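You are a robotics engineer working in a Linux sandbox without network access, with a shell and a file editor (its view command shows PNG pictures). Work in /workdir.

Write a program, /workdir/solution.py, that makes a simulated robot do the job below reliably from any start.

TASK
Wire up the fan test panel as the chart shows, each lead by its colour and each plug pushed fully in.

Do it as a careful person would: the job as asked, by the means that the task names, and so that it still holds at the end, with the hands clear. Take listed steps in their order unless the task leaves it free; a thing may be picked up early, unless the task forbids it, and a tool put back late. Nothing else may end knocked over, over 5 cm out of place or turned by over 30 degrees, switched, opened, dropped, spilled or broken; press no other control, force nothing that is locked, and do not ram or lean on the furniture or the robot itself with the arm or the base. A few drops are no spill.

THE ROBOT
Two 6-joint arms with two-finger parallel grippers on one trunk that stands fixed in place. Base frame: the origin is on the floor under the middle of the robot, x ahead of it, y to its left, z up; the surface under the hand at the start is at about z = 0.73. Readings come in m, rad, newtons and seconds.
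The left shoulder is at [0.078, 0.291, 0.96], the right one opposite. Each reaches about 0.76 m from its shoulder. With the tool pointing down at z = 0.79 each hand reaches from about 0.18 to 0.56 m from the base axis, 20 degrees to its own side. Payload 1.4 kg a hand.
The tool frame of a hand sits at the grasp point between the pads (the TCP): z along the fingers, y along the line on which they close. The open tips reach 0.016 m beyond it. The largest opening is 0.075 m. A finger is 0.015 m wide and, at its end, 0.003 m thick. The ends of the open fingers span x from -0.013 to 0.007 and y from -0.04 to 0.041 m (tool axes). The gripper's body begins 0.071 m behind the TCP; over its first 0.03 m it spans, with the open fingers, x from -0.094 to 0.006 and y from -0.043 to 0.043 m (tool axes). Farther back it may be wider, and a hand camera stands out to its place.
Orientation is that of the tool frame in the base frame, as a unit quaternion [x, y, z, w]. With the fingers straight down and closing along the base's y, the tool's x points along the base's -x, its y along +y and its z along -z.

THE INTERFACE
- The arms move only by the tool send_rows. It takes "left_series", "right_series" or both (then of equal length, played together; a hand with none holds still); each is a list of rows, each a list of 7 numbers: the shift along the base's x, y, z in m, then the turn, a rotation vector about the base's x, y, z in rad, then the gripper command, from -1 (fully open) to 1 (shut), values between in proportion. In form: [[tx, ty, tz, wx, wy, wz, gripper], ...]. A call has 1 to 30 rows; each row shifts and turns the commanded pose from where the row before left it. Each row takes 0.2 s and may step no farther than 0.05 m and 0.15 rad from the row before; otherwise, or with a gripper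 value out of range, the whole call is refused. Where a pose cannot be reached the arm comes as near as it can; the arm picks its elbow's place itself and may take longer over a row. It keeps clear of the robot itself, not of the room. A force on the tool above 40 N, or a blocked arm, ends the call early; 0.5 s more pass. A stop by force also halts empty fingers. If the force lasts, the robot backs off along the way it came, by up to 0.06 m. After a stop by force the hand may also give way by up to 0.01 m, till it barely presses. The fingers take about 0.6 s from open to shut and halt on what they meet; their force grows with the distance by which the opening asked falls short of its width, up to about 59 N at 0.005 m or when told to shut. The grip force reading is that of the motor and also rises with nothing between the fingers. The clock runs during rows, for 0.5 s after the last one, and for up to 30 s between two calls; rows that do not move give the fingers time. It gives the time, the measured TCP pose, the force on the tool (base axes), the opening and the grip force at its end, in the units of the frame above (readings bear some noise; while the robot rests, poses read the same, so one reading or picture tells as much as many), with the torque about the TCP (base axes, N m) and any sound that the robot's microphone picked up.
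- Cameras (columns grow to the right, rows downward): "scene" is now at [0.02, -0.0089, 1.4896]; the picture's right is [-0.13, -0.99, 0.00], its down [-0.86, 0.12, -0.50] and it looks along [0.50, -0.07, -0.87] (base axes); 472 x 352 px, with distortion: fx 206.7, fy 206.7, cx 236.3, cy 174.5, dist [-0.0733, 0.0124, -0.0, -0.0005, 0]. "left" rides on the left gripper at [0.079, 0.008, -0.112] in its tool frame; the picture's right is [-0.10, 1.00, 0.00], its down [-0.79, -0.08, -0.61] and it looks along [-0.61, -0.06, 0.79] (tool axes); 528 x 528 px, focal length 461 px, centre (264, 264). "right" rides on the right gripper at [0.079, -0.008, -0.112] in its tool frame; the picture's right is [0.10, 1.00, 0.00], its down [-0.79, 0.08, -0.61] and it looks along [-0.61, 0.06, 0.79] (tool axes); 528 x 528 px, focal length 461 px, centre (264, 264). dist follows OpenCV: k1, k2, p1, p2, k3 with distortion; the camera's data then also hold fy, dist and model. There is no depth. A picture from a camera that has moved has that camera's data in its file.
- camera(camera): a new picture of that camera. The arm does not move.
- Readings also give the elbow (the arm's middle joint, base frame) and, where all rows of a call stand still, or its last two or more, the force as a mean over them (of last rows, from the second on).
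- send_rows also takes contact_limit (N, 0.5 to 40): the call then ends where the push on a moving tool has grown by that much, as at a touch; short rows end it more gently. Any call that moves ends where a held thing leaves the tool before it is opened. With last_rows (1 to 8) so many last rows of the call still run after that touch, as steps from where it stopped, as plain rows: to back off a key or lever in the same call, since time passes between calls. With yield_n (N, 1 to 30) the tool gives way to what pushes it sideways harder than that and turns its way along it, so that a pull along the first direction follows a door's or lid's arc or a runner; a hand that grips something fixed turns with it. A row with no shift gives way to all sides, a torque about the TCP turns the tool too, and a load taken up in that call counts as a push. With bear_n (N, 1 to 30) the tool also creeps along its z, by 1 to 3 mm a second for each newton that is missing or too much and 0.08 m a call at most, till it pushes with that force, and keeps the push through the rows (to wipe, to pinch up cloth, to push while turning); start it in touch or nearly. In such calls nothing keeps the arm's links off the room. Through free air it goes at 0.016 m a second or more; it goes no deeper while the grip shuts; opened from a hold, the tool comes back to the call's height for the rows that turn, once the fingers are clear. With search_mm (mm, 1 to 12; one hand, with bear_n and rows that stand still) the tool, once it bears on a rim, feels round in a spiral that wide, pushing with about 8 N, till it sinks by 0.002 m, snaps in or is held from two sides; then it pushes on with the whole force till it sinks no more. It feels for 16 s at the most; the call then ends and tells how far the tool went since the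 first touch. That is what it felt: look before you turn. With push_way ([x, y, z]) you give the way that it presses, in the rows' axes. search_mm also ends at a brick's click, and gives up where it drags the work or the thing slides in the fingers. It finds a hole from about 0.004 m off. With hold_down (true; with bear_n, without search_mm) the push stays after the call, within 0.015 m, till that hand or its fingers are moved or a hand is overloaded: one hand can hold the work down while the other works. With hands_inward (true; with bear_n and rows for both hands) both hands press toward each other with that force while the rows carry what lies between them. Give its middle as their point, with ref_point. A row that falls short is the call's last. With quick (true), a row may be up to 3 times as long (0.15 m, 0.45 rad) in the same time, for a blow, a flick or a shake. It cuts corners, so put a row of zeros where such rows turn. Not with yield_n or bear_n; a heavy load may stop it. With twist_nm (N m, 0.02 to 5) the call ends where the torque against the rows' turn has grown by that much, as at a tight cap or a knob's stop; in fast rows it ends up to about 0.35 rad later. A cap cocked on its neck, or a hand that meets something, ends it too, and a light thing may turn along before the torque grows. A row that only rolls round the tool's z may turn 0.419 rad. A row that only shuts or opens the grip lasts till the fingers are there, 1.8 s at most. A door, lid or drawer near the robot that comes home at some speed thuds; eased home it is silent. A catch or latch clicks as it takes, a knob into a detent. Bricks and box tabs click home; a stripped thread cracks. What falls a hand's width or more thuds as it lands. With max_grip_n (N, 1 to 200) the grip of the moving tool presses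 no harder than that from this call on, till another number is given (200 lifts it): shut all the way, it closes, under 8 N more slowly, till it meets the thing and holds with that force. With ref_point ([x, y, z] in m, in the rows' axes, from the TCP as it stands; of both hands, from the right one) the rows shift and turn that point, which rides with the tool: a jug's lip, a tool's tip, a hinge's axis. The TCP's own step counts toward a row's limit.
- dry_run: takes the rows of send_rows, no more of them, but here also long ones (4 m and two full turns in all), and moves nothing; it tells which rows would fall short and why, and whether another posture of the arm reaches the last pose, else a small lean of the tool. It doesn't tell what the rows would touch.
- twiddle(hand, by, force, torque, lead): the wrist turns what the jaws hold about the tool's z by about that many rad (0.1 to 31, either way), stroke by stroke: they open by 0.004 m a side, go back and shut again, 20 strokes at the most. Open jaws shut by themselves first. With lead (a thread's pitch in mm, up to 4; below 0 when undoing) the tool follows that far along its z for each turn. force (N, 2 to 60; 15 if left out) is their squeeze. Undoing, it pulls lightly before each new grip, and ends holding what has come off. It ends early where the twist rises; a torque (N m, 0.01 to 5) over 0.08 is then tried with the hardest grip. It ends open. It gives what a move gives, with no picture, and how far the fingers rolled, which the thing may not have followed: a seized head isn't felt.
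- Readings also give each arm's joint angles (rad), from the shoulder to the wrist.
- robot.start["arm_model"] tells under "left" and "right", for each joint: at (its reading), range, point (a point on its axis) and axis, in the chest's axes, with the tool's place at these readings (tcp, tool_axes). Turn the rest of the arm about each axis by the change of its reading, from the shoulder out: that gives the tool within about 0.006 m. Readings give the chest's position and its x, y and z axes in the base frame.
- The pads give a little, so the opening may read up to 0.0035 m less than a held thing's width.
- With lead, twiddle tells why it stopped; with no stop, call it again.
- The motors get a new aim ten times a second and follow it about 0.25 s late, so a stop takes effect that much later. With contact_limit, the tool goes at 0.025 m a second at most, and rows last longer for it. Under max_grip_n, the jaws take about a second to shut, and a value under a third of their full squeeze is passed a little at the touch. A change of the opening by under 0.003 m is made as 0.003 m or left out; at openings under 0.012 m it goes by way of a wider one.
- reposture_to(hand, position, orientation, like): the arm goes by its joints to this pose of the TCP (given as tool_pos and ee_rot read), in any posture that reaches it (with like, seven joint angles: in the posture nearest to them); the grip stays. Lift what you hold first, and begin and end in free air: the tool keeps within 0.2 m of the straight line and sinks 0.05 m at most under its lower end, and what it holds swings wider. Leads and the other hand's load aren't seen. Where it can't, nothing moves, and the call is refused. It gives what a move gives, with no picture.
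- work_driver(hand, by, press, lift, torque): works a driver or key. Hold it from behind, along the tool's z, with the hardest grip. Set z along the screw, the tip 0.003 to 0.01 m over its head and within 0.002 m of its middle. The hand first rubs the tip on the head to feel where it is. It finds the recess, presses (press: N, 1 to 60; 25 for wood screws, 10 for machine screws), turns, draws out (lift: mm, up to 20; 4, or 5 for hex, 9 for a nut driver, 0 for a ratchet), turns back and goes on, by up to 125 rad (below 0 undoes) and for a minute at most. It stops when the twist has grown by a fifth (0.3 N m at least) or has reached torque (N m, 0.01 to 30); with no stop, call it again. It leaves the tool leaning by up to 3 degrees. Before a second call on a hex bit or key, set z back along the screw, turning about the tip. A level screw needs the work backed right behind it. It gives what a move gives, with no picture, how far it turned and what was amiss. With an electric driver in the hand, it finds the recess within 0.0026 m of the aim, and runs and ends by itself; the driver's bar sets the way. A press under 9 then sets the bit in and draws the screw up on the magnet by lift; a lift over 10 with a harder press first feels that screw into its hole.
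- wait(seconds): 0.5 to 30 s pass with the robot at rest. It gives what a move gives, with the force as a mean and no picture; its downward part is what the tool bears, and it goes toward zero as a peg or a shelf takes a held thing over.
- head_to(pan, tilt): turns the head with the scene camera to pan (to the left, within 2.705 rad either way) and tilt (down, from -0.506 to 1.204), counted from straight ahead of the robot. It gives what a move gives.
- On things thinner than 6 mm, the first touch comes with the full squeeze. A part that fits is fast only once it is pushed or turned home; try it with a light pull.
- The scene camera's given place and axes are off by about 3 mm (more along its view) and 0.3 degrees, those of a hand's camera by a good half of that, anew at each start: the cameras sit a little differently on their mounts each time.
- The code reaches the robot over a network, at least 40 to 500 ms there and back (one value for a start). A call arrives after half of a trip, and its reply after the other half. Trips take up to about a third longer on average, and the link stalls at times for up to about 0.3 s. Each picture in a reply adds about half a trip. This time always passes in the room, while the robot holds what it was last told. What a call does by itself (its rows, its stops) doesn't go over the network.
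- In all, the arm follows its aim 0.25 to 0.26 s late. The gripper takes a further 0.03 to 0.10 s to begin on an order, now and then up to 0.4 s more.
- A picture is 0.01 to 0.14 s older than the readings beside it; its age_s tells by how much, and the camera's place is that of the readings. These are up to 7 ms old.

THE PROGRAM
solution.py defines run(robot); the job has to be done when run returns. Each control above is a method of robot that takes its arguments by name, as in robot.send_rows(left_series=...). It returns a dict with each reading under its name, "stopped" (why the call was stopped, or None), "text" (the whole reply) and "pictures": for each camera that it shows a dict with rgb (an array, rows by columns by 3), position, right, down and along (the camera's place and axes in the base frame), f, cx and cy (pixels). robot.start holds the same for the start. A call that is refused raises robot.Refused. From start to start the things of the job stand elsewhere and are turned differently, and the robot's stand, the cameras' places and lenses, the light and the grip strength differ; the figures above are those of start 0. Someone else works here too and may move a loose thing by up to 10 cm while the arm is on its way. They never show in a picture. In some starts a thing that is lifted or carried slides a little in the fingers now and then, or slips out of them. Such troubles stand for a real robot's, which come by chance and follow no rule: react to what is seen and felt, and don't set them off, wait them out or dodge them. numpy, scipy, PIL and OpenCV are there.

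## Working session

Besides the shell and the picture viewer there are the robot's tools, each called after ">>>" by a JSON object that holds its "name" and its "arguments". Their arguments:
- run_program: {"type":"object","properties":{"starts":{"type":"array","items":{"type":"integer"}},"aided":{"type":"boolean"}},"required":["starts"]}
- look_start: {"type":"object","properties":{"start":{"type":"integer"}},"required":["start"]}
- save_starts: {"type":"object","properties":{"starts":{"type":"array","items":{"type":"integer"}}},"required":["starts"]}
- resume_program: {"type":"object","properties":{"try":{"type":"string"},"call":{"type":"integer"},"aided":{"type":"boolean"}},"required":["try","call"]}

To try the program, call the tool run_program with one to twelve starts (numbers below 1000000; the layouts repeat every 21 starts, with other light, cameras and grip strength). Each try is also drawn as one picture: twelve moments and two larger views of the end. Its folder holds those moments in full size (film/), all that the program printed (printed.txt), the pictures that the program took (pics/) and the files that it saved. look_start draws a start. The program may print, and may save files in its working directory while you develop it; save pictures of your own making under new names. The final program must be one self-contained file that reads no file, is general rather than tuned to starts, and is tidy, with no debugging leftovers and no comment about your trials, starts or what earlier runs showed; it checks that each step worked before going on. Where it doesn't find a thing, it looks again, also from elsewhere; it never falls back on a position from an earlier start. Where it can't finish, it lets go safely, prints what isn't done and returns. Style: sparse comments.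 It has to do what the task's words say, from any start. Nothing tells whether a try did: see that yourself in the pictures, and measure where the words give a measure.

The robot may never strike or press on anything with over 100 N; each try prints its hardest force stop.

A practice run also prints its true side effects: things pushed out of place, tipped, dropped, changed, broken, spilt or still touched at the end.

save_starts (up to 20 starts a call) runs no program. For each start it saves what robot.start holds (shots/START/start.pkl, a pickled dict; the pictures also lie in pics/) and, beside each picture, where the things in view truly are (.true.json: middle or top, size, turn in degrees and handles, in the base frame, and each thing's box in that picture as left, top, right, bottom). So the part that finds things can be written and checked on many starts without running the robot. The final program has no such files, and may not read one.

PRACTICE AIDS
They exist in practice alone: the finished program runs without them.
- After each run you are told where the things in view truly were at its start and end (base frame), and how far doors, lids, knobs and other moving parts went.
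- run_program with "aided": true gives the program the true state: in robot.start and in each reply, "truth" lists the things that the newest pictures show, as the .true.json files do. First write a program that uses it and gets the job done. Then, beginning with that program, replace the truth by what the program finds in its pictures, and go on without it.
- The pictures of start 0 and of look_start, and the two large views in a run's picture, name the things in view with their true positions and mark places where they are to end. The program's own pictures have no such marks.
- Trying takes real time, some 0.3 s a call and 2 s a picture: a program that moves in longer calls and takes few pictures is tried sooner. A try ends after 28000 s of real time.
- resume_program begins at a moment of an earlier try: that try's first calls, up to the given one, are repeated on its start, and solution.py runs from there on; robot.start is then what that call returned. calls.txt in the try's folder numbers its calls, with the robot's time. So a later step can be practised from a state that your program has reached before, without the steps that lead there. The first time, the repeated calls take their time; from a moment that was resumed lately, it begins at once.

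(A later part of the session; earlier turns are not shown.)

```bash
cd /workdir && cat src/d_arm.py
```

```text
DETOURS = (0, 0), (0.03, 0.02), (0.05, 0.05), (0, 0.08), (0.05, 0.12), (-0.04, 0.02), (-0.08, 0.02)


class Setback(Exception):
    """A step did not work; the hand lets go safely and the plug is tried anew."""


class Caught(Setback):
    """The carried lead hangs on something."""


def hand_points(p, R, width):
    """Points on the fingers, the gripper's body and its camera."""
    edge = np.linspace(FINGER, np.roll(FINGER, 1, 0), 4, endpoint=False).reshape(-1, 3) + Y * width / 2
    body = mesh((-0.094, -0.044, 0.006), (-0.043, 0, 0.043), (-0.071, -0.11)).reshape(-1, 3)
    camera = mesh((0.06, 0.1), (-0.03, 0.03), (-0.135, -0.1)).reshape(-1, 3)
    return p + np.r_[edge, edge * [1, -1, 1], body, camera] @ R.T


def clearance(pose, width, boxes):
    points, boxes = hand_points(*pose, width)[:, None], np.array(boxes)
    outside = np.maximum(boxes[:, 0] - points, points - boxes[:, 1])
    return float((np.linalg.norm(np.maximum(outside, 0), axis=2) + np.minimum(outside.max(2), 0)).min())


def between(a, b, count):
    spin = rotvec(b[1] @ a[1].T)
    return [(a[0] + t * (b[0] - a[0]), turn(t * spin) @ a[1]) for t in np.linspace(0, 1, count + 1)[1:]]


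class Arm:
    """One arm, steered by where its tool truly is in the panel's frame.

    aim is what the joints are told, q what they read, push the part of the aim that makes force.
    """

    def __init__(self, robot, side, chain, calibration):
        self.robot, self.side, self.chain, self.calibration = robot, side, chain, calibration
        self.sign = 1 if side == 'left' else -1
        self.mount = np.array(MOUNT[side][0]), turn(MOUNT[side][1])
        self.play, self.swing = 0.0, chain.at[0]
        self.read(robot.start)
        self.aim, self.push, self.grip = self.q, np.zeros(6), GAP
        self.held = self.grasped = None
        self.parked = False

    def read(self, reply):
        q = np.array(reply[self.side + '_joint angles'])[JOINTS]
        tcp, _, jac, _ = self.chain.forward(q)
        error = np.array(reply[self.side + '_tool_pos']) - tcp
        self.q = q + jac[:3].T @ np.linalg.solve(jac[:3] @ jac[:3].T + 0.02 * np.eye(3), error)
        self.width = reply[self.side + '_gripper_width']
        self.force = np.array(reply[self.side + '_force'])
        self.play, self.swing = self.play_at(self.q), self.q[0]

    def play_at(self, q):
        return float(np.clip(self.play - (q[0] - self.swing) / PLAY, -1, 1))

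    @property
    def lag(self):
        return self.aim - self.push - self.q

    def stiction(self, q):
        return np.maximum(STICTION, 0.0016 * abs(self.chain.load(q)))

    @property
    def slack(self):
        return np.array([self.play, np.clip(self.lag[1] / STICTION[1], -1, 1)])

    @property
    def pose(self):
        return self.calibration.pose(self.side, self.q, self.slack)

    def solve(self, p, R, margin=0.05):
        """Joint readings for a true pose; None if it is out of reach."""
        out = self.calibration.to_base(p, R)[0] - self.chain.points[0]
        seed = np.array([-np.arctan2(out[1], out[0]), 0.6, 1.3, 0.3, 1.57, 0.0])
        q = self.calibration.joints(self.side, p, R, seed, np.zeros(2))
        if q is None or (q < self.chain.range[:, 0] + margin).any() or (q > self.chain.range[:, 1] - margin).any():
            return None
        tcp, tool = self.chain.forward(q)[:2]
        camera = tcp + tool @ CAMERA_BACK
        over_stand = camera[2] > 0.93 and norm((camera - self.chain.points[0])[:2]) > 0.125 + margin / 10
        return q if q[2] > 0.2 + 2 * margin and (over_stand or camera[0] > STAND_X + margin / 10) else None

    def lead(self, p, R, before):
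        """Readings and the aim that bring the tool to rest at a pose, leading each joint by its stiction."""
        q = self.solve(p, R, margin=0.0)
        if q is not None:
            way = np.tanh((q - before) / 0.004)
            q = self.calibration.joints(self.side, p, R, q, np.array([self.play_at(q), way[1]]))
        if q is None:
            raise Setback('a pose is out of reach')
        return q, q + self.stiction(q) * way

    def rows_to(self, aim, grip=None, step=0.045):
        (p0, R0), (p1, R1) = self.chain.forward(self.aim)[:2], self.chain.forward(aim)[:2]
        shift, spin = p1 - p0, rotvec(R1 @ R0.T)
        count = int(np.ceil(max(1, norm(shift) / step, norm(spin) / 0.14)))
        self.aim, self.grip, self.parked = aim, self.grip if grip is None else grip, False
        return [[*(shift / count).tolist(), *(spin / count).tolist(), 1 - 2 * self.grip / GAP] for _ in range(count)]

    def still(self, count):
        return [[0.0] * 6 + [1 - 2 * self.grip / GAP] for _ in range(count)]

    def rows(self, *poses, grip=None, step=0.045):
        aims, q = [], self.q
        for pose in poses:
            self.play, self.swing = self.play_at(q), q[0]
            q, aim = self.lead(*pose, q)
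            aims.append(aim)
        self.push = np.zeros(6)
        return [row for aim in aims for row in self.rows_to(aim, grip, step)]

    def resync(self):
        """After a stop or a shortfall the aim is unknown, so it is set to where the arm is."""
        self.aim, self.push = self.q, np.zeros(6)
        p, R = self.chain.forward(self.q)[:2]
        try:
            self.read(self.robot.reposture_to(hand=self.side, position=p.tolist(), like=np.insert(self.q, 2, 0).tolist(),
                                              orientation=Rotation.from_matrix(R).as_quat().tolist()))
        except self.robot.Refused:
            pass

    def take_in(self, reply):
        """Gives what went wrong in a call, if anything."""
        self.read(reply)
        trouble = reply['stopped'] or ('the arm fell short' if 'out of reach' in reply['text'] else None)
        if trouble:
            note('TROUBLE', trouble, [line for line in reply['text'].split('\n') if 'out of reach' in line])
            self.resync()
        return trouble

    def send(self, rows):
        """Gives what went wrong, if anything, and what was heard."""
        heard = ''
        for k in range(0, len(rows), 30):
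            reply = self.robot.send_rows(**{self.side + '_series': rows[k:k + 30]})
            heard += str(reply.get('heard', ''))
            trouble = self.take_in(reply)
            if trouble:
                break
        note('     ', self.side, 'at', self.pose[0] * 1000, 'lag', self.lag * 1000, 'F', self.force, 'w', self.width * 1000, heard)
        return trouble, heard

    def move(self, *poses, grip=None, step=0.045, settle=0):
        trouble, _ = self.send(self.rows(*poses, grip=grip, step=step) + self.still(settle))
        if trouble:
            raise Setback(trouble)

    def reach(self, *poses, step=0.045):
        """Like move, but makes up for what the soft joints leave over at the last pose."""
        self.move(*poses, step=step)
        for _ in range(2):
            note('reached', (self.pose[0] - poses[-1][0]) * 1000)
            if norm(self.pose[0] - poses[-1][0]) > 0.003:
                self.move(poses[-1])

    def haul(self, *poses, film=None):
        """Like move, but in stages, and back to where it began if the lead in the hand comes taut."""
        way, done = [self.pose], 1
        for pose in poses:
            way += between(way[-1], pose, 1 + int(norm(pose[0] - way[-1][0]) / 0.1))
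        for k in range(1, len(way)):
            if k == len(way) - 1 or norm(way[k + 1][0] - way[done - 1][0]) > 0.1:
                self.move(*way[done:k + 1], step=0.03)
                done = k + 1
                film and film()  # dev
                if abs(self.lag[3:5]).max() > 0.09:
                    self.move(*way[k - 1::-1], step=0.03)
                    raise Caught('the lead is caught')

    def reaches(self, *poses, margin=0.08):
        return all(self.solve(*pose, margin=margin) is not None for pose in poses)

    def set_grip(self, grip):
        self.grip = grip
        self.send(self.still(1))

    def ways(self, start, goal):
        """Ways to the goal: straight, by raised or drawn-back corners, and at last along the joints' own arcs."""
        shoulder = self.calibration.to_panel(self.chain.points[0], np.eye(3))[0]
        for curved, inward, (back, up) in itertools.product((False, True), (0, 0.05), DETOURS):
            ends = [(p + [-back, inward * np.sign(shoulder[1] - p[1]), up], R) if up else (p, R) for p, R in (start, goal)]
            if not curved:
                yield ends * bool(up) + [goal]
            elif self.reaches(*ends, margin=0.0):
                arc = np.linspace(*(self.solve(*end, margin=0.0) for end in ends), 6)
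                yield [self.calibration.pose(self.side, q, np.zeros(2)) for q in arc] + [goal]

    def route(self, goal, boxes, start=None):
        """Poses that lead to the goal and keep the hand off the boxes."""
        start, width = start or self.pose, max(self.width, self.grip)
        least = min(0.012, clearance(start, width, boxes), clearance(goal, width, boxes)) - 0.002
        for poses in self.ways(start, goal):
            path = [pose for a, b in zip([start] + poses, poses) for pose in between(a, b, 2 + int(norm(a[0] - b[0]) / 0.02))]
            if all(clearance(pose, width, boxes) > least for pose in path) and self.reaches(*poses, *path[2::3], margin=0.0):
                return poses
        raise Setback('no free way for the hand')

    @property
    def tip(self):
        """Where the held plug's pin ends."""
        p, R = self.pose
        return p + R @ self.held.tip

    def tip_jacobian(self):
        _, R, jac, _ = self.chain.forward(self.q)
        return turn(-Z * self.calibration.x[3]) @ (jac[:3] + np.cross(jac[3:].T, R @ self.held.tip).T)

    def loaded(self, base, ahead, up=0.0):
        """Rows that make the pin bear with this force, by winding up the soft joints from the base."""
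        self.push = np.array([ahead, 0, up]) @ self.tip_jacobian() / STIFFNESS
        return self.rows_to(base + self.push)

    def press(self, force):
        if self.send(self.loaded(self.aim - self.push, force) + self.still(1))[0]:
            raise Setback('stopped in front of the socket')

    def nudge(self, changes):
        """Turns single joints a little, allowing for their stiction."""
        aim, stiction = self.aim.copy(), self.stiction(self.q)
        for j, change in changes.items():
            way = np.sign(change)
            aim[j] = self.q[j] + self.push[j] + change + way * max(0.7 * stiction[j], way * self.lag[j])
        if self.send(self.rows_to(aim))[0]:
            raise Setback('stopped in front of the socket')

    def steer(self, goal):
        """In free air, aims the pin so that a press, which bends the wrist, takes it to the goal."""
        joints, tolerance = [4, 1], np.array([0.0006, 0.002])
        for _ in range(4):
            jac, tip = self.tip_jacobian(), self.tip
            bend = jac[:, 3:5] @ jac[0, 3:5]
            slope = bend[1:] / bend[0]
            error = (goal - tip)[1:] + slope * tip[0]
            note('steer', (tip - goal) * 1000, 'error', error * 1000)
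            if (abs(error) < tolerance).all():
                return
            changes = np.linalg.solve(jac[1:, joints] - np.outer(slope, jac[0, joints]), error)
            self.nudge({j: change for j, change, off in zip(joints, changes, abs(error) >= tolerance) if off})

    def slide(self, height):
        """Draws the touching pin up or down the face till it is at that height or sinks in."""
        start = self.tip
        way = np.sign(height - start[2])
        for _ in range(6):
            note('slide', self.tip[0] * 1000, (self.tip[2] - height) * 1000)
            if way * (height - self.tip[2]) < 0.001 or self.tip[0] > start[0] + 0.0015:
                return
            self.nudge({1: way * 0.002 / self.tip_jacobian()[2, 1]})

    def shoot(self):
        picture = self.robot.camera(camera=self.side)['pictures'][self.side]
        read = View(picture)
        R = Rotation.from_matrix(read.R @ turn(MOUNT[self.side][1]).T).as_matrix()
        q = self.chain.inverse(read.p - R @ MOUNT[self.side][0], R, self.q)
        self.q = self.q if q is None else q
        return picture, self.width, self.q, self.slack

    def look(self, lettering, shot=None):
        """A view from the hand; the panel in it corrects the calibration."""
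        picture, width, q, slack = shot or self.shoot()
        prior = self.calibration.expect(self.side, q, slack)
        p, R = self.calibration.pose(self.side, q, slack)
        view = View(picture, p + R @ self.mount[0], R @ self.mount[1])
        view.tool = p, R
        view.mask_fingers(width)
        result = register(view, prior, lettering)
        if result:
            self.calibration.update(*result)
        note(self.side, 'look', result and np.r_[result[0][:3] * 1000, np.degrees(result[0][3:])], 'at', view.tool[0] * 1000)
        return view
```

```bash
cd /workdir && cat src/c_plugs.py
```

```text
def ramp(value, low, high):
    return np.clip((value - low) / (high - low), 0, 1)


class Colours:
    """How much each pixel of a view looks like each lead colour (0 to 1), judged against the table."""

    def __init__(self, view):
        def shrink(image):
            return cv2.resize(image, (image.shape[1] // 4, image.shape[0] // 4), interpolation=cv2.INTER_AREA)

        table = shrink(view.free) > 0.99
        spots = view.on_table(np.stack(np.indices(table.shape)[::-1], -1) * 4 + 1.5)
        table &= ~view.blocked(spots, *PANEL[0] + [[-0.002], [0.002]]) & inside(spots, TABLE)
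        rgb = view.rgb if view.dist is not None else cv2.GaussianBlur(view.rgb, (0, 0), 0.7)
        usual = np.median(shrink(rgb)[table] if table.sum() > 100 else rgb[view.free > 0], 0)
        a, b, light = np.moveaxis(log_colour(np.log((rgb + 8) / (usual + 8)).astype(np.float32)), -1, 0)
        chroma, hue = np.hypot(a, b), np.degrees(np.arctan2(b, a))
        self.of = {}
        for colour, own in HUES.items():
            width, full = (35, 0.55) if colour in ('green', 'blue') else (16, 0.8)
            self.of[colour] = ramp(chroma, 0.12, full) * ramp(abs((hue - own + 180) % 360 - 180), width, width - 6)
        plain = ramp(chroma, 0.35, 0.2)
        self.bare = (chroma < 0.17) & (light < 0.3) & (light > -0.6)
        weight = (table & (shrink(self.bare.astype(np.float32)) > 0.9)).astype(np.float32)
        size = 2 if view.dist is not None else int(np.clip(3.0 / view.p[2], 8, 24))
        filled = gaussian_filter(shrink(light) * weight, size / 2) / (gaussian_filter(weight, size / 2) + 1e-4)
        ground = np.clip(np.where(weight > 0, shrink(light), filled) * 100 + 128, 0, 255).astype(np.uint8)
        ground = (cv2.resize(cv2.medianBlur(ground, 2 * size + 1), light.shape[::-1]).astype(np.float32) - 128) / 100
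        self.of['black'] = plain * ramp(ground - light, 0.3, 0.6)
        self.deep = ramp(ground - light, 0.5, 0.8)
        self.of['white'] = plain * ramp(light - ground, 0.1, 0.3)

    def foreign(self, colour, among=COLOURS):
        return np.max([self.of[other] for other in among if other != colour], 0)


def colours(view):
    view.colours = view.colours or Colours(view)
    return view.colours


def edge_strength(view):
    """How sharp an edge each pixel lies on (0 to 1), for eight directions of its normal."""
    if view.edges is None:
        gy, gx = np.gradient(cv2.GaussianBlur(np.log(view.rgb + 15), (0, 0), 1.3), axis=(0, 1))
        slopes = np.array([np.linalg.norm(gx * np.cos(a) + gy * np.sin(a), axis=2) for a in np.arange(8) * np.pi / 8])
        view.edges = np.tanh(np.maximum(slopes - np.roll(slopes, 4, 0), 0) / 0.08)
    return view.edges


class Plug:
    def __init__(self, colour, shoulder, way, score=0.0):
        self.colour, self.shoulder, self.way, self.score = colour, shoulder, way, score

    @property
    def yaw(self):
        return float(np.arctan2(self.way[1], self.way[0]))

    @property
    def tilt(self):
        return float(-np.arcsin(self.way[2]))

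    @property
    def middle(self):
        return self.shoulder - self.way * BARREL / 2

    @property
    def tip(self):
        return self.shoulder + self.way * PIN

    @property
    def axes(self):
        across = unit(np.cross(Z, self.way))
        return np.array([self.way, across, np.cross(self.way, across)])

    def points(self, local):
        return self.shoulder + local @ self.axes

    def out_of(self, p, R):
        return Plug(self.colour, p + R @ self.shoulder, R @ self.way, self.score)

    def into(self, p, R):
        return Plug(self.colour, (self.shoulder - p) @ R, self.way @ R, self.score)

    def overlaps(self, other):
        a, b = (plug.points(np.outer(np.linspace(-BARREL, 0, 7), X))[:, :2] for plug in (self, other))
        return np.linalg.norm(a[:, None] - b, axis=2).min() < 0.0085

    def reversed(self):
        return Plug(self.colour, self.shoulder - self.way * BARREL, -self.way, self.score)

    def resting(self, tilt):
        """The plug on the table with its tail raised by this angle."""
        way = heading(self.yaw) * np.cos(tilt) - Z * np.sin(tilt)
        return Plug(self.colour, np.r_[self.middle[:2], AXIS_Z + abs(way[2]) * BARREL / 2] + way * BARREL / 2, way, self.score)


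def plug_templates(step):
    """Kernels for the barrel, its flanks, its tail and the room ahead of it, at every 10 degrees."""
    reach = int(0.046 / step)
    dx, dy = np.mgrid[-reach:reach + 1, -reach:reach + 1] * step
    for yaw in np.radians(np.arange(-180, 180, 10)):
        s, t = dx * np.cos(yaw) + dy * np.sin(yaw), abs(dy * np.cos(yaw) - dx * np.sin(yaw))
        parts = [(abs(s) < 0.013) & (t < 0.0055), (abs(s) < 0.02) & (t > 0.0115) & (t < 0.017),
                 (s < -0.02) & (s > -0.042) & (t < 0.003), (s > 0.026) & (s < 0.042) & (t < 0.004)]
        yield yaw, [(part / part.sum()).astype(np.float32) for part in parts]


def mesh(xs, ys, zs):
    return np.stack(np.meshgrid(xs, ys, zs, indexing='ij'), -1)


def find_plugs(view, colour, boxes, around, reach, least=0.3):
    """Rough poses of the plugs of that colour that lie on the table, best first. The boxes hide what is behind them."""
    step = 0.002
    spans = (np.arange(middle - half, middle + half, step) for middle, half in zip(around, np.add(reach, [0.04, 0.04])))
    grid = mesh(*spans, AXIS_Z)[:, :, 0]
    seen = view.warp(grid, view.free) * inside(grid, TABLE)
    for low, high in boxes:
        seen[view.blocked(grid, low, high)] = 0
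    flat = view.warp(grid, colours(view).of[colour].astype(np.float32)) * seen
    best, way = np.zeros_like(flat), np.zeros_like(flat)
    for yaw, (barrel, flanks, tail, ahead) in plug_templates(step):
        score = cv2.filter2D(flat, -1, 0.85 * barrel - 0.7 * flanks + 0.25 * tail - 0.3 * ahead)
        way[score > best] = yaw
        best = np.maximum(best, score)
    bare = view.warp(grid, colours(view).bare.astype(np.float32))
    best *= ramp(gaussian_filter(bare * seen, 12) / (gaussian_filter(seen, 12) + 0.01), 0.25, 0.5)
    rows, columns = np.nonzero((best == maximum_filter(best, 7)) & (best > least))
    plugs = []
    for i, j in sorted(zip(rows, columns), key=lambda ij: -best[ij]):
        plug = Plug(colour, grid[i, j] + heading(way[i, j]) * BARREL / 2, heading(way[i, j]), float(best[i, j]))
        if all(norm(plug.middle - other.middle) > 0.012 for other in plugs):
            plugs.append(plug)
    return plugs


def plug_outline(view, plug):
    """Points (along the plug, across it, up) on its outline in this view, with their normals in the picture."""
    angles = np.linspace(0, 2 * np.pi, 40, endpoint=False)

    def hull(rings):
        points = np.concatenate([np.c_[np.full(40, s), r * np.cos(angles), r * np.sin(angles)] for s, r in rings])
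        uv = view.project(plug.points(points)).astype(np.float32)
        order = cv2.convexHull(uv, returnPoints=False)[:, 0]
        return points[order], uv[order]

    barrel = hull([(0, RADIUS - 0.001), (-0.001, RADIUS), (0.001 - BARREL, RADIUS), (-BARREL, RADIUS - 0.001)])
    relief = hull([(-BARREL, 0.0043), (-BARREL - RELIEF, 0.0027)])
    cord = hull([(-BARREL - RELIEF, 0.0024), (-BARREL - RELIEF - 0.02, 0.0045)])
    pin = hull([(0, 0.0022), (PIN, 0.0022)])
    points, normals = [], []
    for (corners, uv), others in ((barrel, (relief, cord, pin)), (relief, (barrel, cord))):
        corners, uv = np.r_[corners, corners[:1]], np.r_[uv, uv[:1]]
        length = np.r_[0, np.cumsum(np.linalg.norm(np.diff(uv, axis=0), axis=1))]
        for s in np.arange(0, length[-1], max(2.0, length[-1] / 70)):
            k = np.searchsorted(length, s, 'right') - 1
            t = (s - length[k]) / (length[k + 1] - length[k])
            pixel = (uv[k] + t * (uv[k + 1] - uv[k])).tolist()
            if all(cv2.pointPolygonTest(other[1], pixel, True) < -1 for other in others):
                points.append(corners[k] + t * (corners[k + 1] - corners[k]))
                normal = unit(uv[k + 1] - uv[k])[::-1] * [1, -1]
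                normals.append(normal * np.sign(normal @ (pixel - uv.mean(0))))
    return np.reshape(points, (-1, 3)), np.reshape(normals, (-1, 2))


def fit_plug(view, plug, spread, on_table=True):
    """Fits a plug's outline. Spread: the guess's deviations along, across, up, in yaw and in pitch.

    The score is the share of the outline in sight that was found. Black and white tell only on the table.
    """
    edges, own = edge_strength(view), colours(view).of[plug.colour]
    covered = np.maximum(colours(view).foreign(plug.colour, HUES), 1 - view.free)
    trust = 0.7 if plug.colour in HUES else 0.5 if on_table else 0.0

    def pose(x):
        way = unit(plug.way + x[3:] @ plug.axes[1:])
        return Plug(plug.colour, plug.middle + x[:3] @ plug.axes + way * BARREL / 2, way)

    def merit(uv, normals):
        def look_up(image, offset=0, layer=()):
            u, v = np.moveaxis(np.clip(np.round(uv + offset * normals), 0, len(own) - 1).astype(int), -1, 0)
            return image[layer + (v, u)]

        sharp = look_up(edges, 0, (np.round(np.arctan2(normals[..., 1], normals[..., 0]) * 8 / np.pi).astype(int) % 8,))
        hidden = (look_up(covered, -3) > 0.4) | (uv.min(-1) < 2) | (uv.max(-1) > len(own) - 3)
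        return np.where(hidden, 0.25, sharp * (1 - trust + trust * ramp(look_up(own, -3) - look_up(own, 3), 0, 0.6))), hidden

    points, normals = plug_outline(view, plug)
    if len(points) < 20:
        return None
    random, best = np.random.default_rng(0), np.zeros((1, 5))
    for count, scale in ((2000, 1.2), (60, 0.3), (40, 0.1)):
        xs = np.concatenate([best, *(best + scale * random.normal(size=(count, len(best), 5)) * spread)])
        lever = points + X * BARREL / 2
        local = points + xs[:, None, :3] + np.cross(np.c_[0 * xs[:, 0], -xs[:, 4], xs[:, 3]][:, None], lever)
        scores = merit(view.project(plug.points(local)), normals)[0].mean(1) - 0.015 * ((xs / spread) ** 2).sum(1)
        best = xs[np.argsort(-scores)[:15]]
    # Neighbouring edge points err alike, the more so where a shadow passes for the plug.
    x, logs, weight = best[0], np.log(view.rgb + 15), 0.25 if plug.colour in HUES else 0.06
    for span in (3, 2):
        points, normals = plug_outline(view, pose(x))
        uv, offsets = view.project(pose(x).points(points)), np.arange(-span - 3, span + 3.1, 0.5)
        line, i = uv[:, None] + normals[:, None] * offsets[:, None], np.arange(len(uv))
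        value, hidden = merit(line, normals[:, None])
        slope = np.linalg.norm(gaussian_filter1d(view.at(line, view.rgb if plug.colour in HUES else logs), 1.6, axis=1, order=1), axis=2)
        k = (value * np.sqrt(slope) * np.exp(-0.3 * (offsets / span) ** 2))[:, 6:-6].argmax(1) + 6
        in_sight = ~hidden[:, len(offsets) // 2]
        good = in_sight & (value[i, k] > 0.35)
        if good.sum() < 12:
            return None
        for _ in range(2):
            k = k + np.argmax([slope[i, k - 1], slope[i, k], slope[i, k + 1]], 0) - 1
        found, start = uv + normals * (offsets[0] + 0.5 * peak(slope, k))[:, None], x
        x, _, weights = robust_fit(lambda x: ((view.project(pose(x).points(points)) - found) * normals).sum(1)[good],
                                   np.full(good.sum(), 0.6), np.diag(np.square(spread)) * weight, start=start)
    fitted = pose(x)
    good[good] = weights > 0.3
    fitted.score = good.sum() / max((0.7 if on_table else 0.4) * len(uv), in_sight.sum())
    front = (points[:, 0] > -0.0015) & (normals @ unit(view.project(fitted.tip) - view.project(fitted.middle)) > 0.5)
    if on_table and good[front].sum() < 2:
        fitted.score /= 2
    return fitted


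def filled(view, plug):
    """Whether the barrel shows the plug's own colour wherever no cord lies over it."""
    sight = unit(plug.middle - view.p)
    across = unit(np.cross(sight, plug.way))
    body = plug.middle + mesh(np.linspace(-0.011, 0.011, 9), np.linspace(-0.0048, 0.0048, 5), 0)[..., :2] @ [plug.way, across]
    uv = view.project(body)
    own = (view.at(uv, colours(view).of[plug.colour] * view.free) > 0.4).mean()
    other = (view.at(uv, np.maximum(colours(view).foreign(plug.colour), 1 - view.free), 1) > 0.3).mean()
    return own > 0.4 and own + other > (0.7 if plug.colour == 'white' else 0.85)


def has_tail(view, plug):
    """How clearly a cord leaves the plug's rear."""
    own = np.maximum(colours(view).of[plug.colour], 0.4 * colours(view).foreign(plug.colour))
    rays = mesh(np.linspace(-0.3, 0.3, 9), np.linspace(0.004, 0.032, 8), 0)[:, :, 0]
    local = np.stack([-BARREL - rays[..., 1], rays[..., 0] * rays[..., 1], -0.1 * rays[..., 1]], -1)
    uv = view.project(plug.points(local))
    return np.where(view.at(uv, view.free) > 0.99, view.at(uv, own), 0.4).mean(1).max()


def lying_plugs(view, colour, boxes, around, reach):
    """The plugs of that colour on the table near a place, surest first."""
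    fits = [fit_plug(view, guess, [0.005, 0.002, 0.001, 0.15, 0.03])
            for rough in find_plugs(view, colour, boxes, around, reach)[:6] for guess in (rough, rough.reversed())]
    fits = [plug for plug in fits if plug and plug.score > 0.4 and filled(view, plug) and has_tail(view, plug) > 0.3]
    plugs = []
    for plug in sorted(fits, key=lambda plug: -plug.score - 0.6 * has_tail(view, plug)):
        if not any(plug.overlaps(other) for other in plugs):
            plugs.append(plug)
    return plugs


def refit(view, plug):
    """The lying plug as a close view from behind shows it, or None. Its springy cord may hold its tail up."""
    fits = []
    for tilt in (0.0, 0.15, 0.3, 0.42):
        spread = [0.003 if view.registered else 0.005, 0.004, 0.0007, 0.1, 0.04 if tilt else 0.02]
        fit = fit_plug(view, plug.resting(tilt), spread, False)
        if fit and (fit.score > 0.7 or fit.score > 0.45 and filled(view, fit)):
            fits.append(fit)
            if fit.score > 0.93:
                break
    best = max(fits, key=lambda fit: fit.score - 0.3 * fit.tilt, default=None)
    return best and best.resting(best.tilt * (best.tilt > 0.06))


def clutter(view, without=None):
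    """How surely each pixel shows some lead; a mere shadow counts for little."""
    maps = colours(view).of
    return np.max([own * colours(view).deep if colour == 'black' else own for colour, own in maps.items() if colour != without], 0)


def cover(view, plug):
    """How much lies over the plug or where the fingers are to come down; above 1 the barrel is hard to take."""
    body = np.zeros(view.grey.shape, np.uint8)
    outline = view.project(plug.points(plug_outline(view, plug)[0])).astype(np.int32)
    cv2.fillConvexPoly(body, cv2.convexHull(outline), 1)
    margin = np.ones((2 * round(0.003 * view.f[0] / norm(plug.middle - view.p)) + 1,) * 2, np.uint8)
    core = cv2.erode(body, margin)
    # Along the outline, the plug's own shadow passes for a black cord.
    lead = np.where(cv2.dilate(body, margin) > core, colours(view).foreign(plug.colour, [*HUES, 'white']),
                    np.where(body, clutter(view, plug.colour), clutter(view)))
    uv = view.project(plug.points(mesh(np.arange(-0.036, -0.003, 0.001), np.arange(-0.015, 0.0151, 0.001), 0)))
    return float(((view.at(uv, lead * view.free) > 0.5) * (1 + 5 * view.at(uv, core))).sum()) / 90


def trace_cord(view, plug):
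    """Points every 5 mm along the plug's cord, as far as it shows."""
    own = colours(view).of[plug.colour]
    hidden = np.maximum(colours(view).foreign(plug.colour), 1 - view.free)
    reward = gaussian_filter(np.maximum(own * view.free, 0.6 * hidden), 2.0) - 0.45
    paths, yaws, scores = plug.points(-X * (BARREL + RELIEF))[None, None], np.array([plug.yaw + np.pi]), np.zeros(1)
    paths[..., 2] = 2 * CORD_R
    bends = np.linspace(-0.36, 0.36, 7)
    for _ in range(40):
        yaws = (yaws[:, None] + bends).ravel()
        paths = np.repeat(paths, len(bends), 0)
        ends = paths[:, -1] + 0.005 * np.c_[np.cos(yaws), np.sin(yaws), 0 * yaws]
        scores = (scores[:, None] - 2.5 * bends ** 2).ravel() + view.at(view.project(ends), reward)
        order = np.argsort(-scores)
        keep = order[np.sort(np.unique(np.round(np.c_[ends[order] / 0.0012, yaws[order] / 0.15]), axis=0, return_index=True)[1])[:80]]
        paths, yaws, scores = np.concatenate([paths, ends[:, None]], 1)[keep], yaws[keep], scores[keep]
    return paths[0, :1 + np.argmax(np.cumsum(view.at(view.project(paths[0]), reward, -0.1)))]


def free_stretches(view, plug):
    """Places where the plug's cord can be pinched, nearest first.

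    Each is given as the length of lead from there to the shoulder and the plug as if that were straight.
    """
    path, lead = trace_cord(view, plug), np.maximum(clutter(view), 1 - view.free)
    flanks = np.r_[np.arange(-0.012, -0.0045, 0.001), np.arange(0.005, 0.0125, 0.001)]
    for k in range(2, len(path) - 2):
        way, length = unit(path[k - 2] - path[k + 2]), BARREL + RELIEF + 0.005 * k
        straight = Plug(plug.colour, path[k] + way * length, way)
        along = np.linspace(-0.01, 0.01, 11) - length
        core, sides = (view.project(straight.points(mesh(along, across, 0))) for across in ([-0.001, 0, 0.001], flanks))
        if (view.at(core, colours(view).of[plug.colour]).max(1) > 0.4).all() and (view.at(sides, lead, 1) > 0.5).mean() < 0.05:
            yield length, straight
```

```bash
cd /workdir && cat src/a_base.py
```

```text
"""Wires up the fan test panel.

Work is done in the panel's frame: the origin lies on the table under the middle of the
socket face, x points into the panel, y to the left, z up. A plug is given by the middle
of its shoulder (where the pin leaves the barrel) and the direction of its pin.
"""
import itertools

import cv2
import numpy as np
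from scipy.ndimage import gaussian_filter, gaussian_filter1d, map_coordinates, maximum_filter
from scipy.optimize import linear_sum_assignment
from scipy.spatial.transform import Rotation

TABLE_Z = 0.73
X, Y, Z = np.eye(3)

NAMES = 'L N IN 1 2 3 COM LOW MID HIGH AUX RUN A B'.split()
SOCKET_Y = np.array([305, 265, 195, 155, 115, 75, 5, -35, -75, -115, -155, -195, -265, -305]) / 1000
SOCKET_Z, SOCKET_R = 0.042, 0.0075
GROUPS = [(0, 1), (2, 5), (6, 11), (12, 13)]
FRAME_SIDE, FRAME_TOP, FRAME_BOTTOM = 0.0266, 0.0851, 0.0182
# The panel's case, the parts on top of it and its feet.
PANEL = [np.array([[0, -0.34, 0], [0.11, 0.34, 0.092]]), np.array([[0.017, -0.33, 0], [0.11, 0.33, 0.155]]),
         np.array([[0.008, -0.36, 0], [0.11, 0.36, 0.008]])]
TABLE = np.array([[-0.34, -0.53, -0.01], [0.2, 0.66, 0.02]])
WALL = np.array([[-1, 0.66, 0], [1, 1, 1]])

PIN, BARREL, RELIEF, RADIUS, AXIS_Z, CORD_R = 0.014, 0.030, 0.0115, 0.0069, 0.0065, 0.0022
HUES = {'red': 28, 'orange': 57, 'yellow': 81, 'green': 170, 'blue': 245}
COLOURS = list(HUES) + ['black', 'white']

JOINTS = [0, 1, 3, 4, 5, 6]
STICTION = np.array([5, 12, 9, 8, 5, 6]) / 1000
STIFFNESS = np.array([75, 75, 75, 10, 10, 10])
PLAY = 0.0028
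MOUNT = {'left': ([0.079, 0.0078, -0.1119], [-0.49642, -0.54776, 1.60167]),
         'right': ([0.079, -0.0078, -0.1119], [-0.53348, -0.48403, 1.41548])}
# One shut finger as the hand camera sees it, in tool axes.
FINGER = np.array([[8, 23, -68], [7, 23, -54], [6, 7, -10], [6, 2.1, 16], [5.5, 0.1, 16.5],
                   [-7.5, 1, 19.5], [-46, 1.8, -26], [-60, 2, -62]]) / 1000
FINGER_PAD = np.array([[7, 23, -54], [5.5, 0.1, 16.5], [5, 4, -52], [6, 4, -70]]) / 1000
GAP = 0.075
# The back of a hand camera, in tool axes, has to stay ahead of the robot's stand or above it.
CAMERA_BACK, STAND_X = np.array([0.1, 0, -0.12]), 0.178


def turn(w):
    return Rotation.from_rotvec(w).as_matrix()


def rotvec(R):
    return Rotation.from_matrix(R).as_rotvec()


def unit(v):
    return v / np.linalg.norm(v, axis=-1, keepdims=True)


def norm(v):
    return float(np.linalg.norm(v))


def wrap(a):
    return (a + np.pi) % (2 * np.pi) - np.pi


def heading(yaw):
    return np.array([np.cos(yaw), np.sin(yaw), 0.0])


def attitude(yaw, pitch):
    """Tool axes with the fingers leaning forward from straight down by pitch."""
    return turn(Z * yaw) @ turn(-Y * pitch) @ np.diag([-1.0, 1.0, -1.0])


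def on_face(y, z):
    y, z = np.broadcast_arrays(y, z)
    return np.stack([np.zeros(y.shape), y, z], -1)


def socket(k):
    return np.array([0.0, SOCKET_Y[k], SOCKET_Z])


def inside(points, box):
    return ((points >= box[0]) & (points <= box[1])).all(-1)


def robust_fit(residuals, noise, prior, steps=4, start=0.0):
    """Gauss-Newton with Cauchy weights about a zero-mean prior. Gives mean, covariance, weights."""
    x, info = start + np.zeros(len(prior)), np.linalg.inv(prior)
    r = residuals(x)
    jac = np.stack([(residuals(x + e * 1e-5) - r) / 1e-5 for e in np.eye(len(x))], 1)
    for step in range(steps):
        scale = 2 * noise * max(1.0, 2.0 ** (steps - 3 - step))
        w = 1 / (1 + (r / scale) ** 2)
        hess = info + jac.T @ (jac * (w / noise ** 2)[:, None])
        x = x - np.linalg.solve(hess, info @ x + jac.T @ (w * r / noise ** 2))
        r = residuals(x)
    return x, np.linalg.inv(hess), w


class Chain:
    """Kinematics of one arm in the base frame."""

    def __init__(self, model, chest):
        self.at = np.array(model['at'])[JOINTS]
        self.range = np.array(model['range'])[JOINTS]
        self.points = np.array(model['point'])[JOINTS] + chest
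        self.axes = unit(np.array(model['axis'])[JOINTS])
        self.skews = [np.cross(np.eye(3), a) for a in self.axes]
        self.tcp = np.array(model['tcp']) + chest
        self.tool = Rotation.from_matrix(np.array(model['tool_axes']).T).as_matrix()

    def forward(self, q):
        """Tool position, axes, Jacobian and the joints' places."""
        R, t, axes, points = np.eye(3), np.zeros(3), [], []
        for a, p, k, angle in zip(self.axes, self.points, self.skews, q - self.at):
            axes.append(R @ a)
            points.append(R @ p + t)
            R = R @ (np.eye(3) + np.sin(angle) * k + (1 - np.cos(angle)) * k @ k)
            t = points[-1] - R @ p
        tcp, axes, points = R @ self.tcp + t, np.array(axes), np.array(points)
        return tcp, R @ self.tool, np.r_[np.cross(axes, tcp - points).T, axes.T], points

    def inverse(self, p, R, q):
        """Joint angles near q that give the pose, or None."""
        for _ in range(30):
            tcp, tool, jac, _ = self.forward(q)
            error = np.r_[p - tcp, rotvec(R @ tool.T)]
            if np.abs(error).max() < 1e-5:
                return q
            step = np.linalg.solve(jac.T @ jac + 1e-4 * np.eye(6), jac.T @ error)
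            q = q + step * min(1.0, 0.5 / np.abs(step).max())
        return None

    def load(self, q):
        """Rough torque of the arm's own weight on each joint."""
        tcp, tool, jac, at = self.forward(q)
        parts = [((at[1] + at[2]) / 2, 1.2, 2), ((at[2] + at[3]) / 2, 1.0, 3), (at[4], 0.6, 4),
                 (tcp - tool @ [0.044, 0, 0.11], 0.8, 6)]
        torque = np.zeros(6)
        for centre, mass, n in parts:
            torque[:n] += (jac[3:, :n].T * np.cross(centre - at[:n], -9.8 * mass * Z)).sum(1)
        return torque


class Calibration:
    """Kalman filter for where the hands truly are, fed by what they see of the panel.

    State: the panel's place and yaw, then for each arm its joint offsets, its sag, its
    backlash and a short-lived rest of the pose error.
    """
    SIZE = 17
    REST = np.array([0.0008] * 3 + [0.0025] * 3)

    def __init__(self, chains):
        self.first = {side: 4 + self.SIZE * k for k, side in enumerate(chains)}
        self.chains = chains
        self.x = np.zeros(4 + 2 * self.SIZE)
        self.x[:3] = 0.5, 0, TABLE_Z
        self.cov = np.zeros((len(self.x),) * 2)
        self.cov[:4, :4] = np.diag([0.006, 0.004, 0.002, 0.01]) ** 2
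        self.seen_at = {side: chain.at for side, chain in chains.items()}
        for side, k in self.first.items():
            jac = chains[side].forward(chains[side].at)[2][:3]
            info = np.diag(np.radians([1.5, 1.5, 2, 3, 3, 3]) ** -2) + jac.T @ jac / 0.01 ** 2
            self.cov[k:k + 6, k:k + 6] = np.linalg.inv(info)
            rest = np.r_[0.001, 0.003, 0.003, 0.0004, 0.0005, self.REST]
            self.cov[k + 6:k + self.SIZE, k + 6:k + self.SIZE] = np.diag(rest ** 2)
            self.x[k + 9:k + 11] = PLAY, -0.0008

    def to_panel(self, p, R):
        W = turn(-Z * self.x[3])
        return W @ (p - self.x[:3]), W @ R

    def to_base(self, p, R):
        W = turn(Z * self.x[3])
        return W @ p + self.x[:3], W @ R

    def _terms(self, side, q, slack):
        terms = np.c_[np.eye(6), np.zeros((6, 5))]
        terms[[1, 2, 3], [6, 7, 8]] = (self.chains[side].load(q) - [0, 6, 4, 0, 0, 0])[1:4]
        terms[[0, 1], [9, 10]] = slack
        return terms

    def _memory(self, side, q):
        return np.exp(-norm(q - self.seen_at[side]) / 0.5)

    def pose(self, side, q, slack):
        k = self.first[side]
        own = self.x[k:k + self.SIZE]
        p, R = self.to_panel(*self.chains[side].forward(q + self._terms(side, q, slack) @ own[:11])[:2])
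        rest = own[11:] * self._memory(side, q)
        return p + rest[:3], turn(rest[3:]) @ R

    def joints(self, side, p, R, seed, slack):
        """The readings at which the tool is truly at this pose, or None."""
        k = self.first[side]
        own, q = self.x[k:k + self.SIZE], seed
        for _ in range(2):
            rest = own[11:] * self._memory(side, q)
            true = self.chains[side].inverse(*self.to_base(p - rest[:3], turn(-rest[3:]) @ R), q)
            if true is None:
                return None
            q = true - self._terms(side, true, slack) @ own[:11]
        return q

    def expect(self, side, q, slack):
        """Moves the filter on to these readings and gives the covariance of the tool's pose."""
        k = self.first[side]
        rest = slice(k + 11, k + self.SIZE)
        keep = min(self._memory(side, q), 0.95)
        self.x[rest] *= keep
        self.cov[rest] *= keep
        self.cov[:, rest] *= keep
        self.cov[rest, rest] += np.diag(self.REST ** 2) * (1 - keep ** 2)
        self.seen_at[side] = q
        terms, W = self._terms(side, q, slack), turn(-Z * self.x[3])
        jac = self.chains[side].forward(q + terms @ self.x[k:k + 11])[2]
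        self.jac = np.zeros((6, len(self.x)))
        self.jac[:3, :3] = -W
        self.jac[:, 3] = -np.r_[np.cross(Z, self.pose(side, q, slack)[0]), Z]
        self.jac[:, k:k + 11] = np.r_[W @ jac[:3], W @ jac[3:]] @ terms
        self.jac[:, rest] = np.eye(6)
        return self.jac @ self.cov @ self.jac.T

    def update(self, shift, cov):
        """Takes in the corrected pose (as a shift from the expected one) and its covariance."""
        prior = self.jac @ self.cov @ self.jac.T
        gain = self.cov @ self.jac.T @ np.linalg.inv(prior)
        self.x = self.x + gain @ shift
        self.cov = self.cov - gain @ (prior - cov) @ gain.T
        self.cov = (self.cov + self.cov.T) / 2


class View:
    """A picture with its camera's pose."""

    def __init__(self, picture, p=None, R=None):
        self.rgb = picture['rgb'].astype(np.float32)
        self.grey = self.rgb.mean(2)
        self.f = np.array([picture['f'], picture.get('fy', picture['f'])])
        self.centre = np.array([picture['cx'], picture['cy']]) - 0.5
        self.dist = picture.get('dist')
        self.p = np.array(picture['position']) if p is None else p
        self.R = np.c_[picture['right'], picture['down'], picture['along']] if R is None else R
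        self.free = np.ones(self.grey.shape, np.float32)
        self.tool = None
        self.registered = False
        self.colours = self.edges = None

    def project(self, points):
        local = (points - self.p) @ self.R
        uv = local[..., :2] / np.maximum(local[..., 2:], 1e-3)
        if self.dist is not None:
            r2 = np.minimum((uv ** 2).sum(-1, keepdims=True), 9.0)
            uv = uv * (1 + self.dist[0] * r2 + self.dist[1] * r2 ** 2)
        return uv * self.f + self.centre

    def at(self, uv, image, outside=0.0):
        if image.ndim == 3:
            return np.stack([self.at(uv, image[..., c], outside) for c in range(image.shape[2])], -1)
        return map_coordinates(image, [uv[..., 1], uv[..., 0]], order=1, cval=outside)

    def sample(self, points):
        """Grey values at these points; NaN where they are hidden or out of the picture."""
        uv = self.project(points)
        return np.where(self.at(uv, self.free) > 0.99, self.at(uv, self.grey), np.nan)

    def warp(self, points, image):
        uv = np.clip(self.project(points), -9, 9999).astype(np.float32)
        return cv2.remap(image, uv[..., 0], uv[..., 1], cv2.INTER_LINEAR)

    def on_table(self, uv):
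        """Where the rays through these pixels meet the table."""
        flat = (uv - self.centre) / self.f
        if self.dist is not None:
            flat = cv2.undistortPoints(flat.reshape(-1, 1, 2), np.eye(3), np.array(self.dist)).reshape(uv.shape)
        rays = np.concatenate([flat, np.ones(uv.shape[:-1] + (1,))], -1) @ self.R.T
        return self.p + rays * (-self.p[2] / np.minimum(rays[..., 2:], -0.01))

    def blocked(self, points, low, high):
        """Whether a box lies between the camera and each point."""
        rays = points - self.p + 1e-9
        a, b = (low - self.p) / rays, (high - self.p) / rays
        return np.maximum(np.minimum(a, b).max(-1), 0) < np.minimum(np.maximum(a, b).min(-1), 1)

    def moved(self, shift):
        """Camera pose after a shift and turn about the tool's point."""
        R = turn(shift[3:])
        return self.tool[0] + shift[:3] + R @ (self.p - self.tool[0]), R @ self.R

    def move(self, shift):
        self.p, self.R = self.moved(shift)
        self.tool = self.tool[0] + shift[:3], turn(shift[3:]) @ self.tool[1]

    def mask_fingers(self, width):
        hidden = np.zeros(self.grey.shape, np.uint8)
        for sign, outline in itertools.product((-1, 1), (FINGER, FINGER_PAD)):
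            points = (outline + Y * width / 2) * [1, sign, 1]
            uv = self.project(self.tool[0] + points @ self.tool[1].T)
            cv2.fillPoly(hidden, [np.round(uv * 8).astype(np.int32)], 1, shift=3)
        self.fingers = hidden.copy()
        hidden[int(0.745 * len(hidden)):] = 1
        self.free = 1 - cv2.dilate(hidden, np.ones((7, 7), np.uint8)).astype(np.float32)
```

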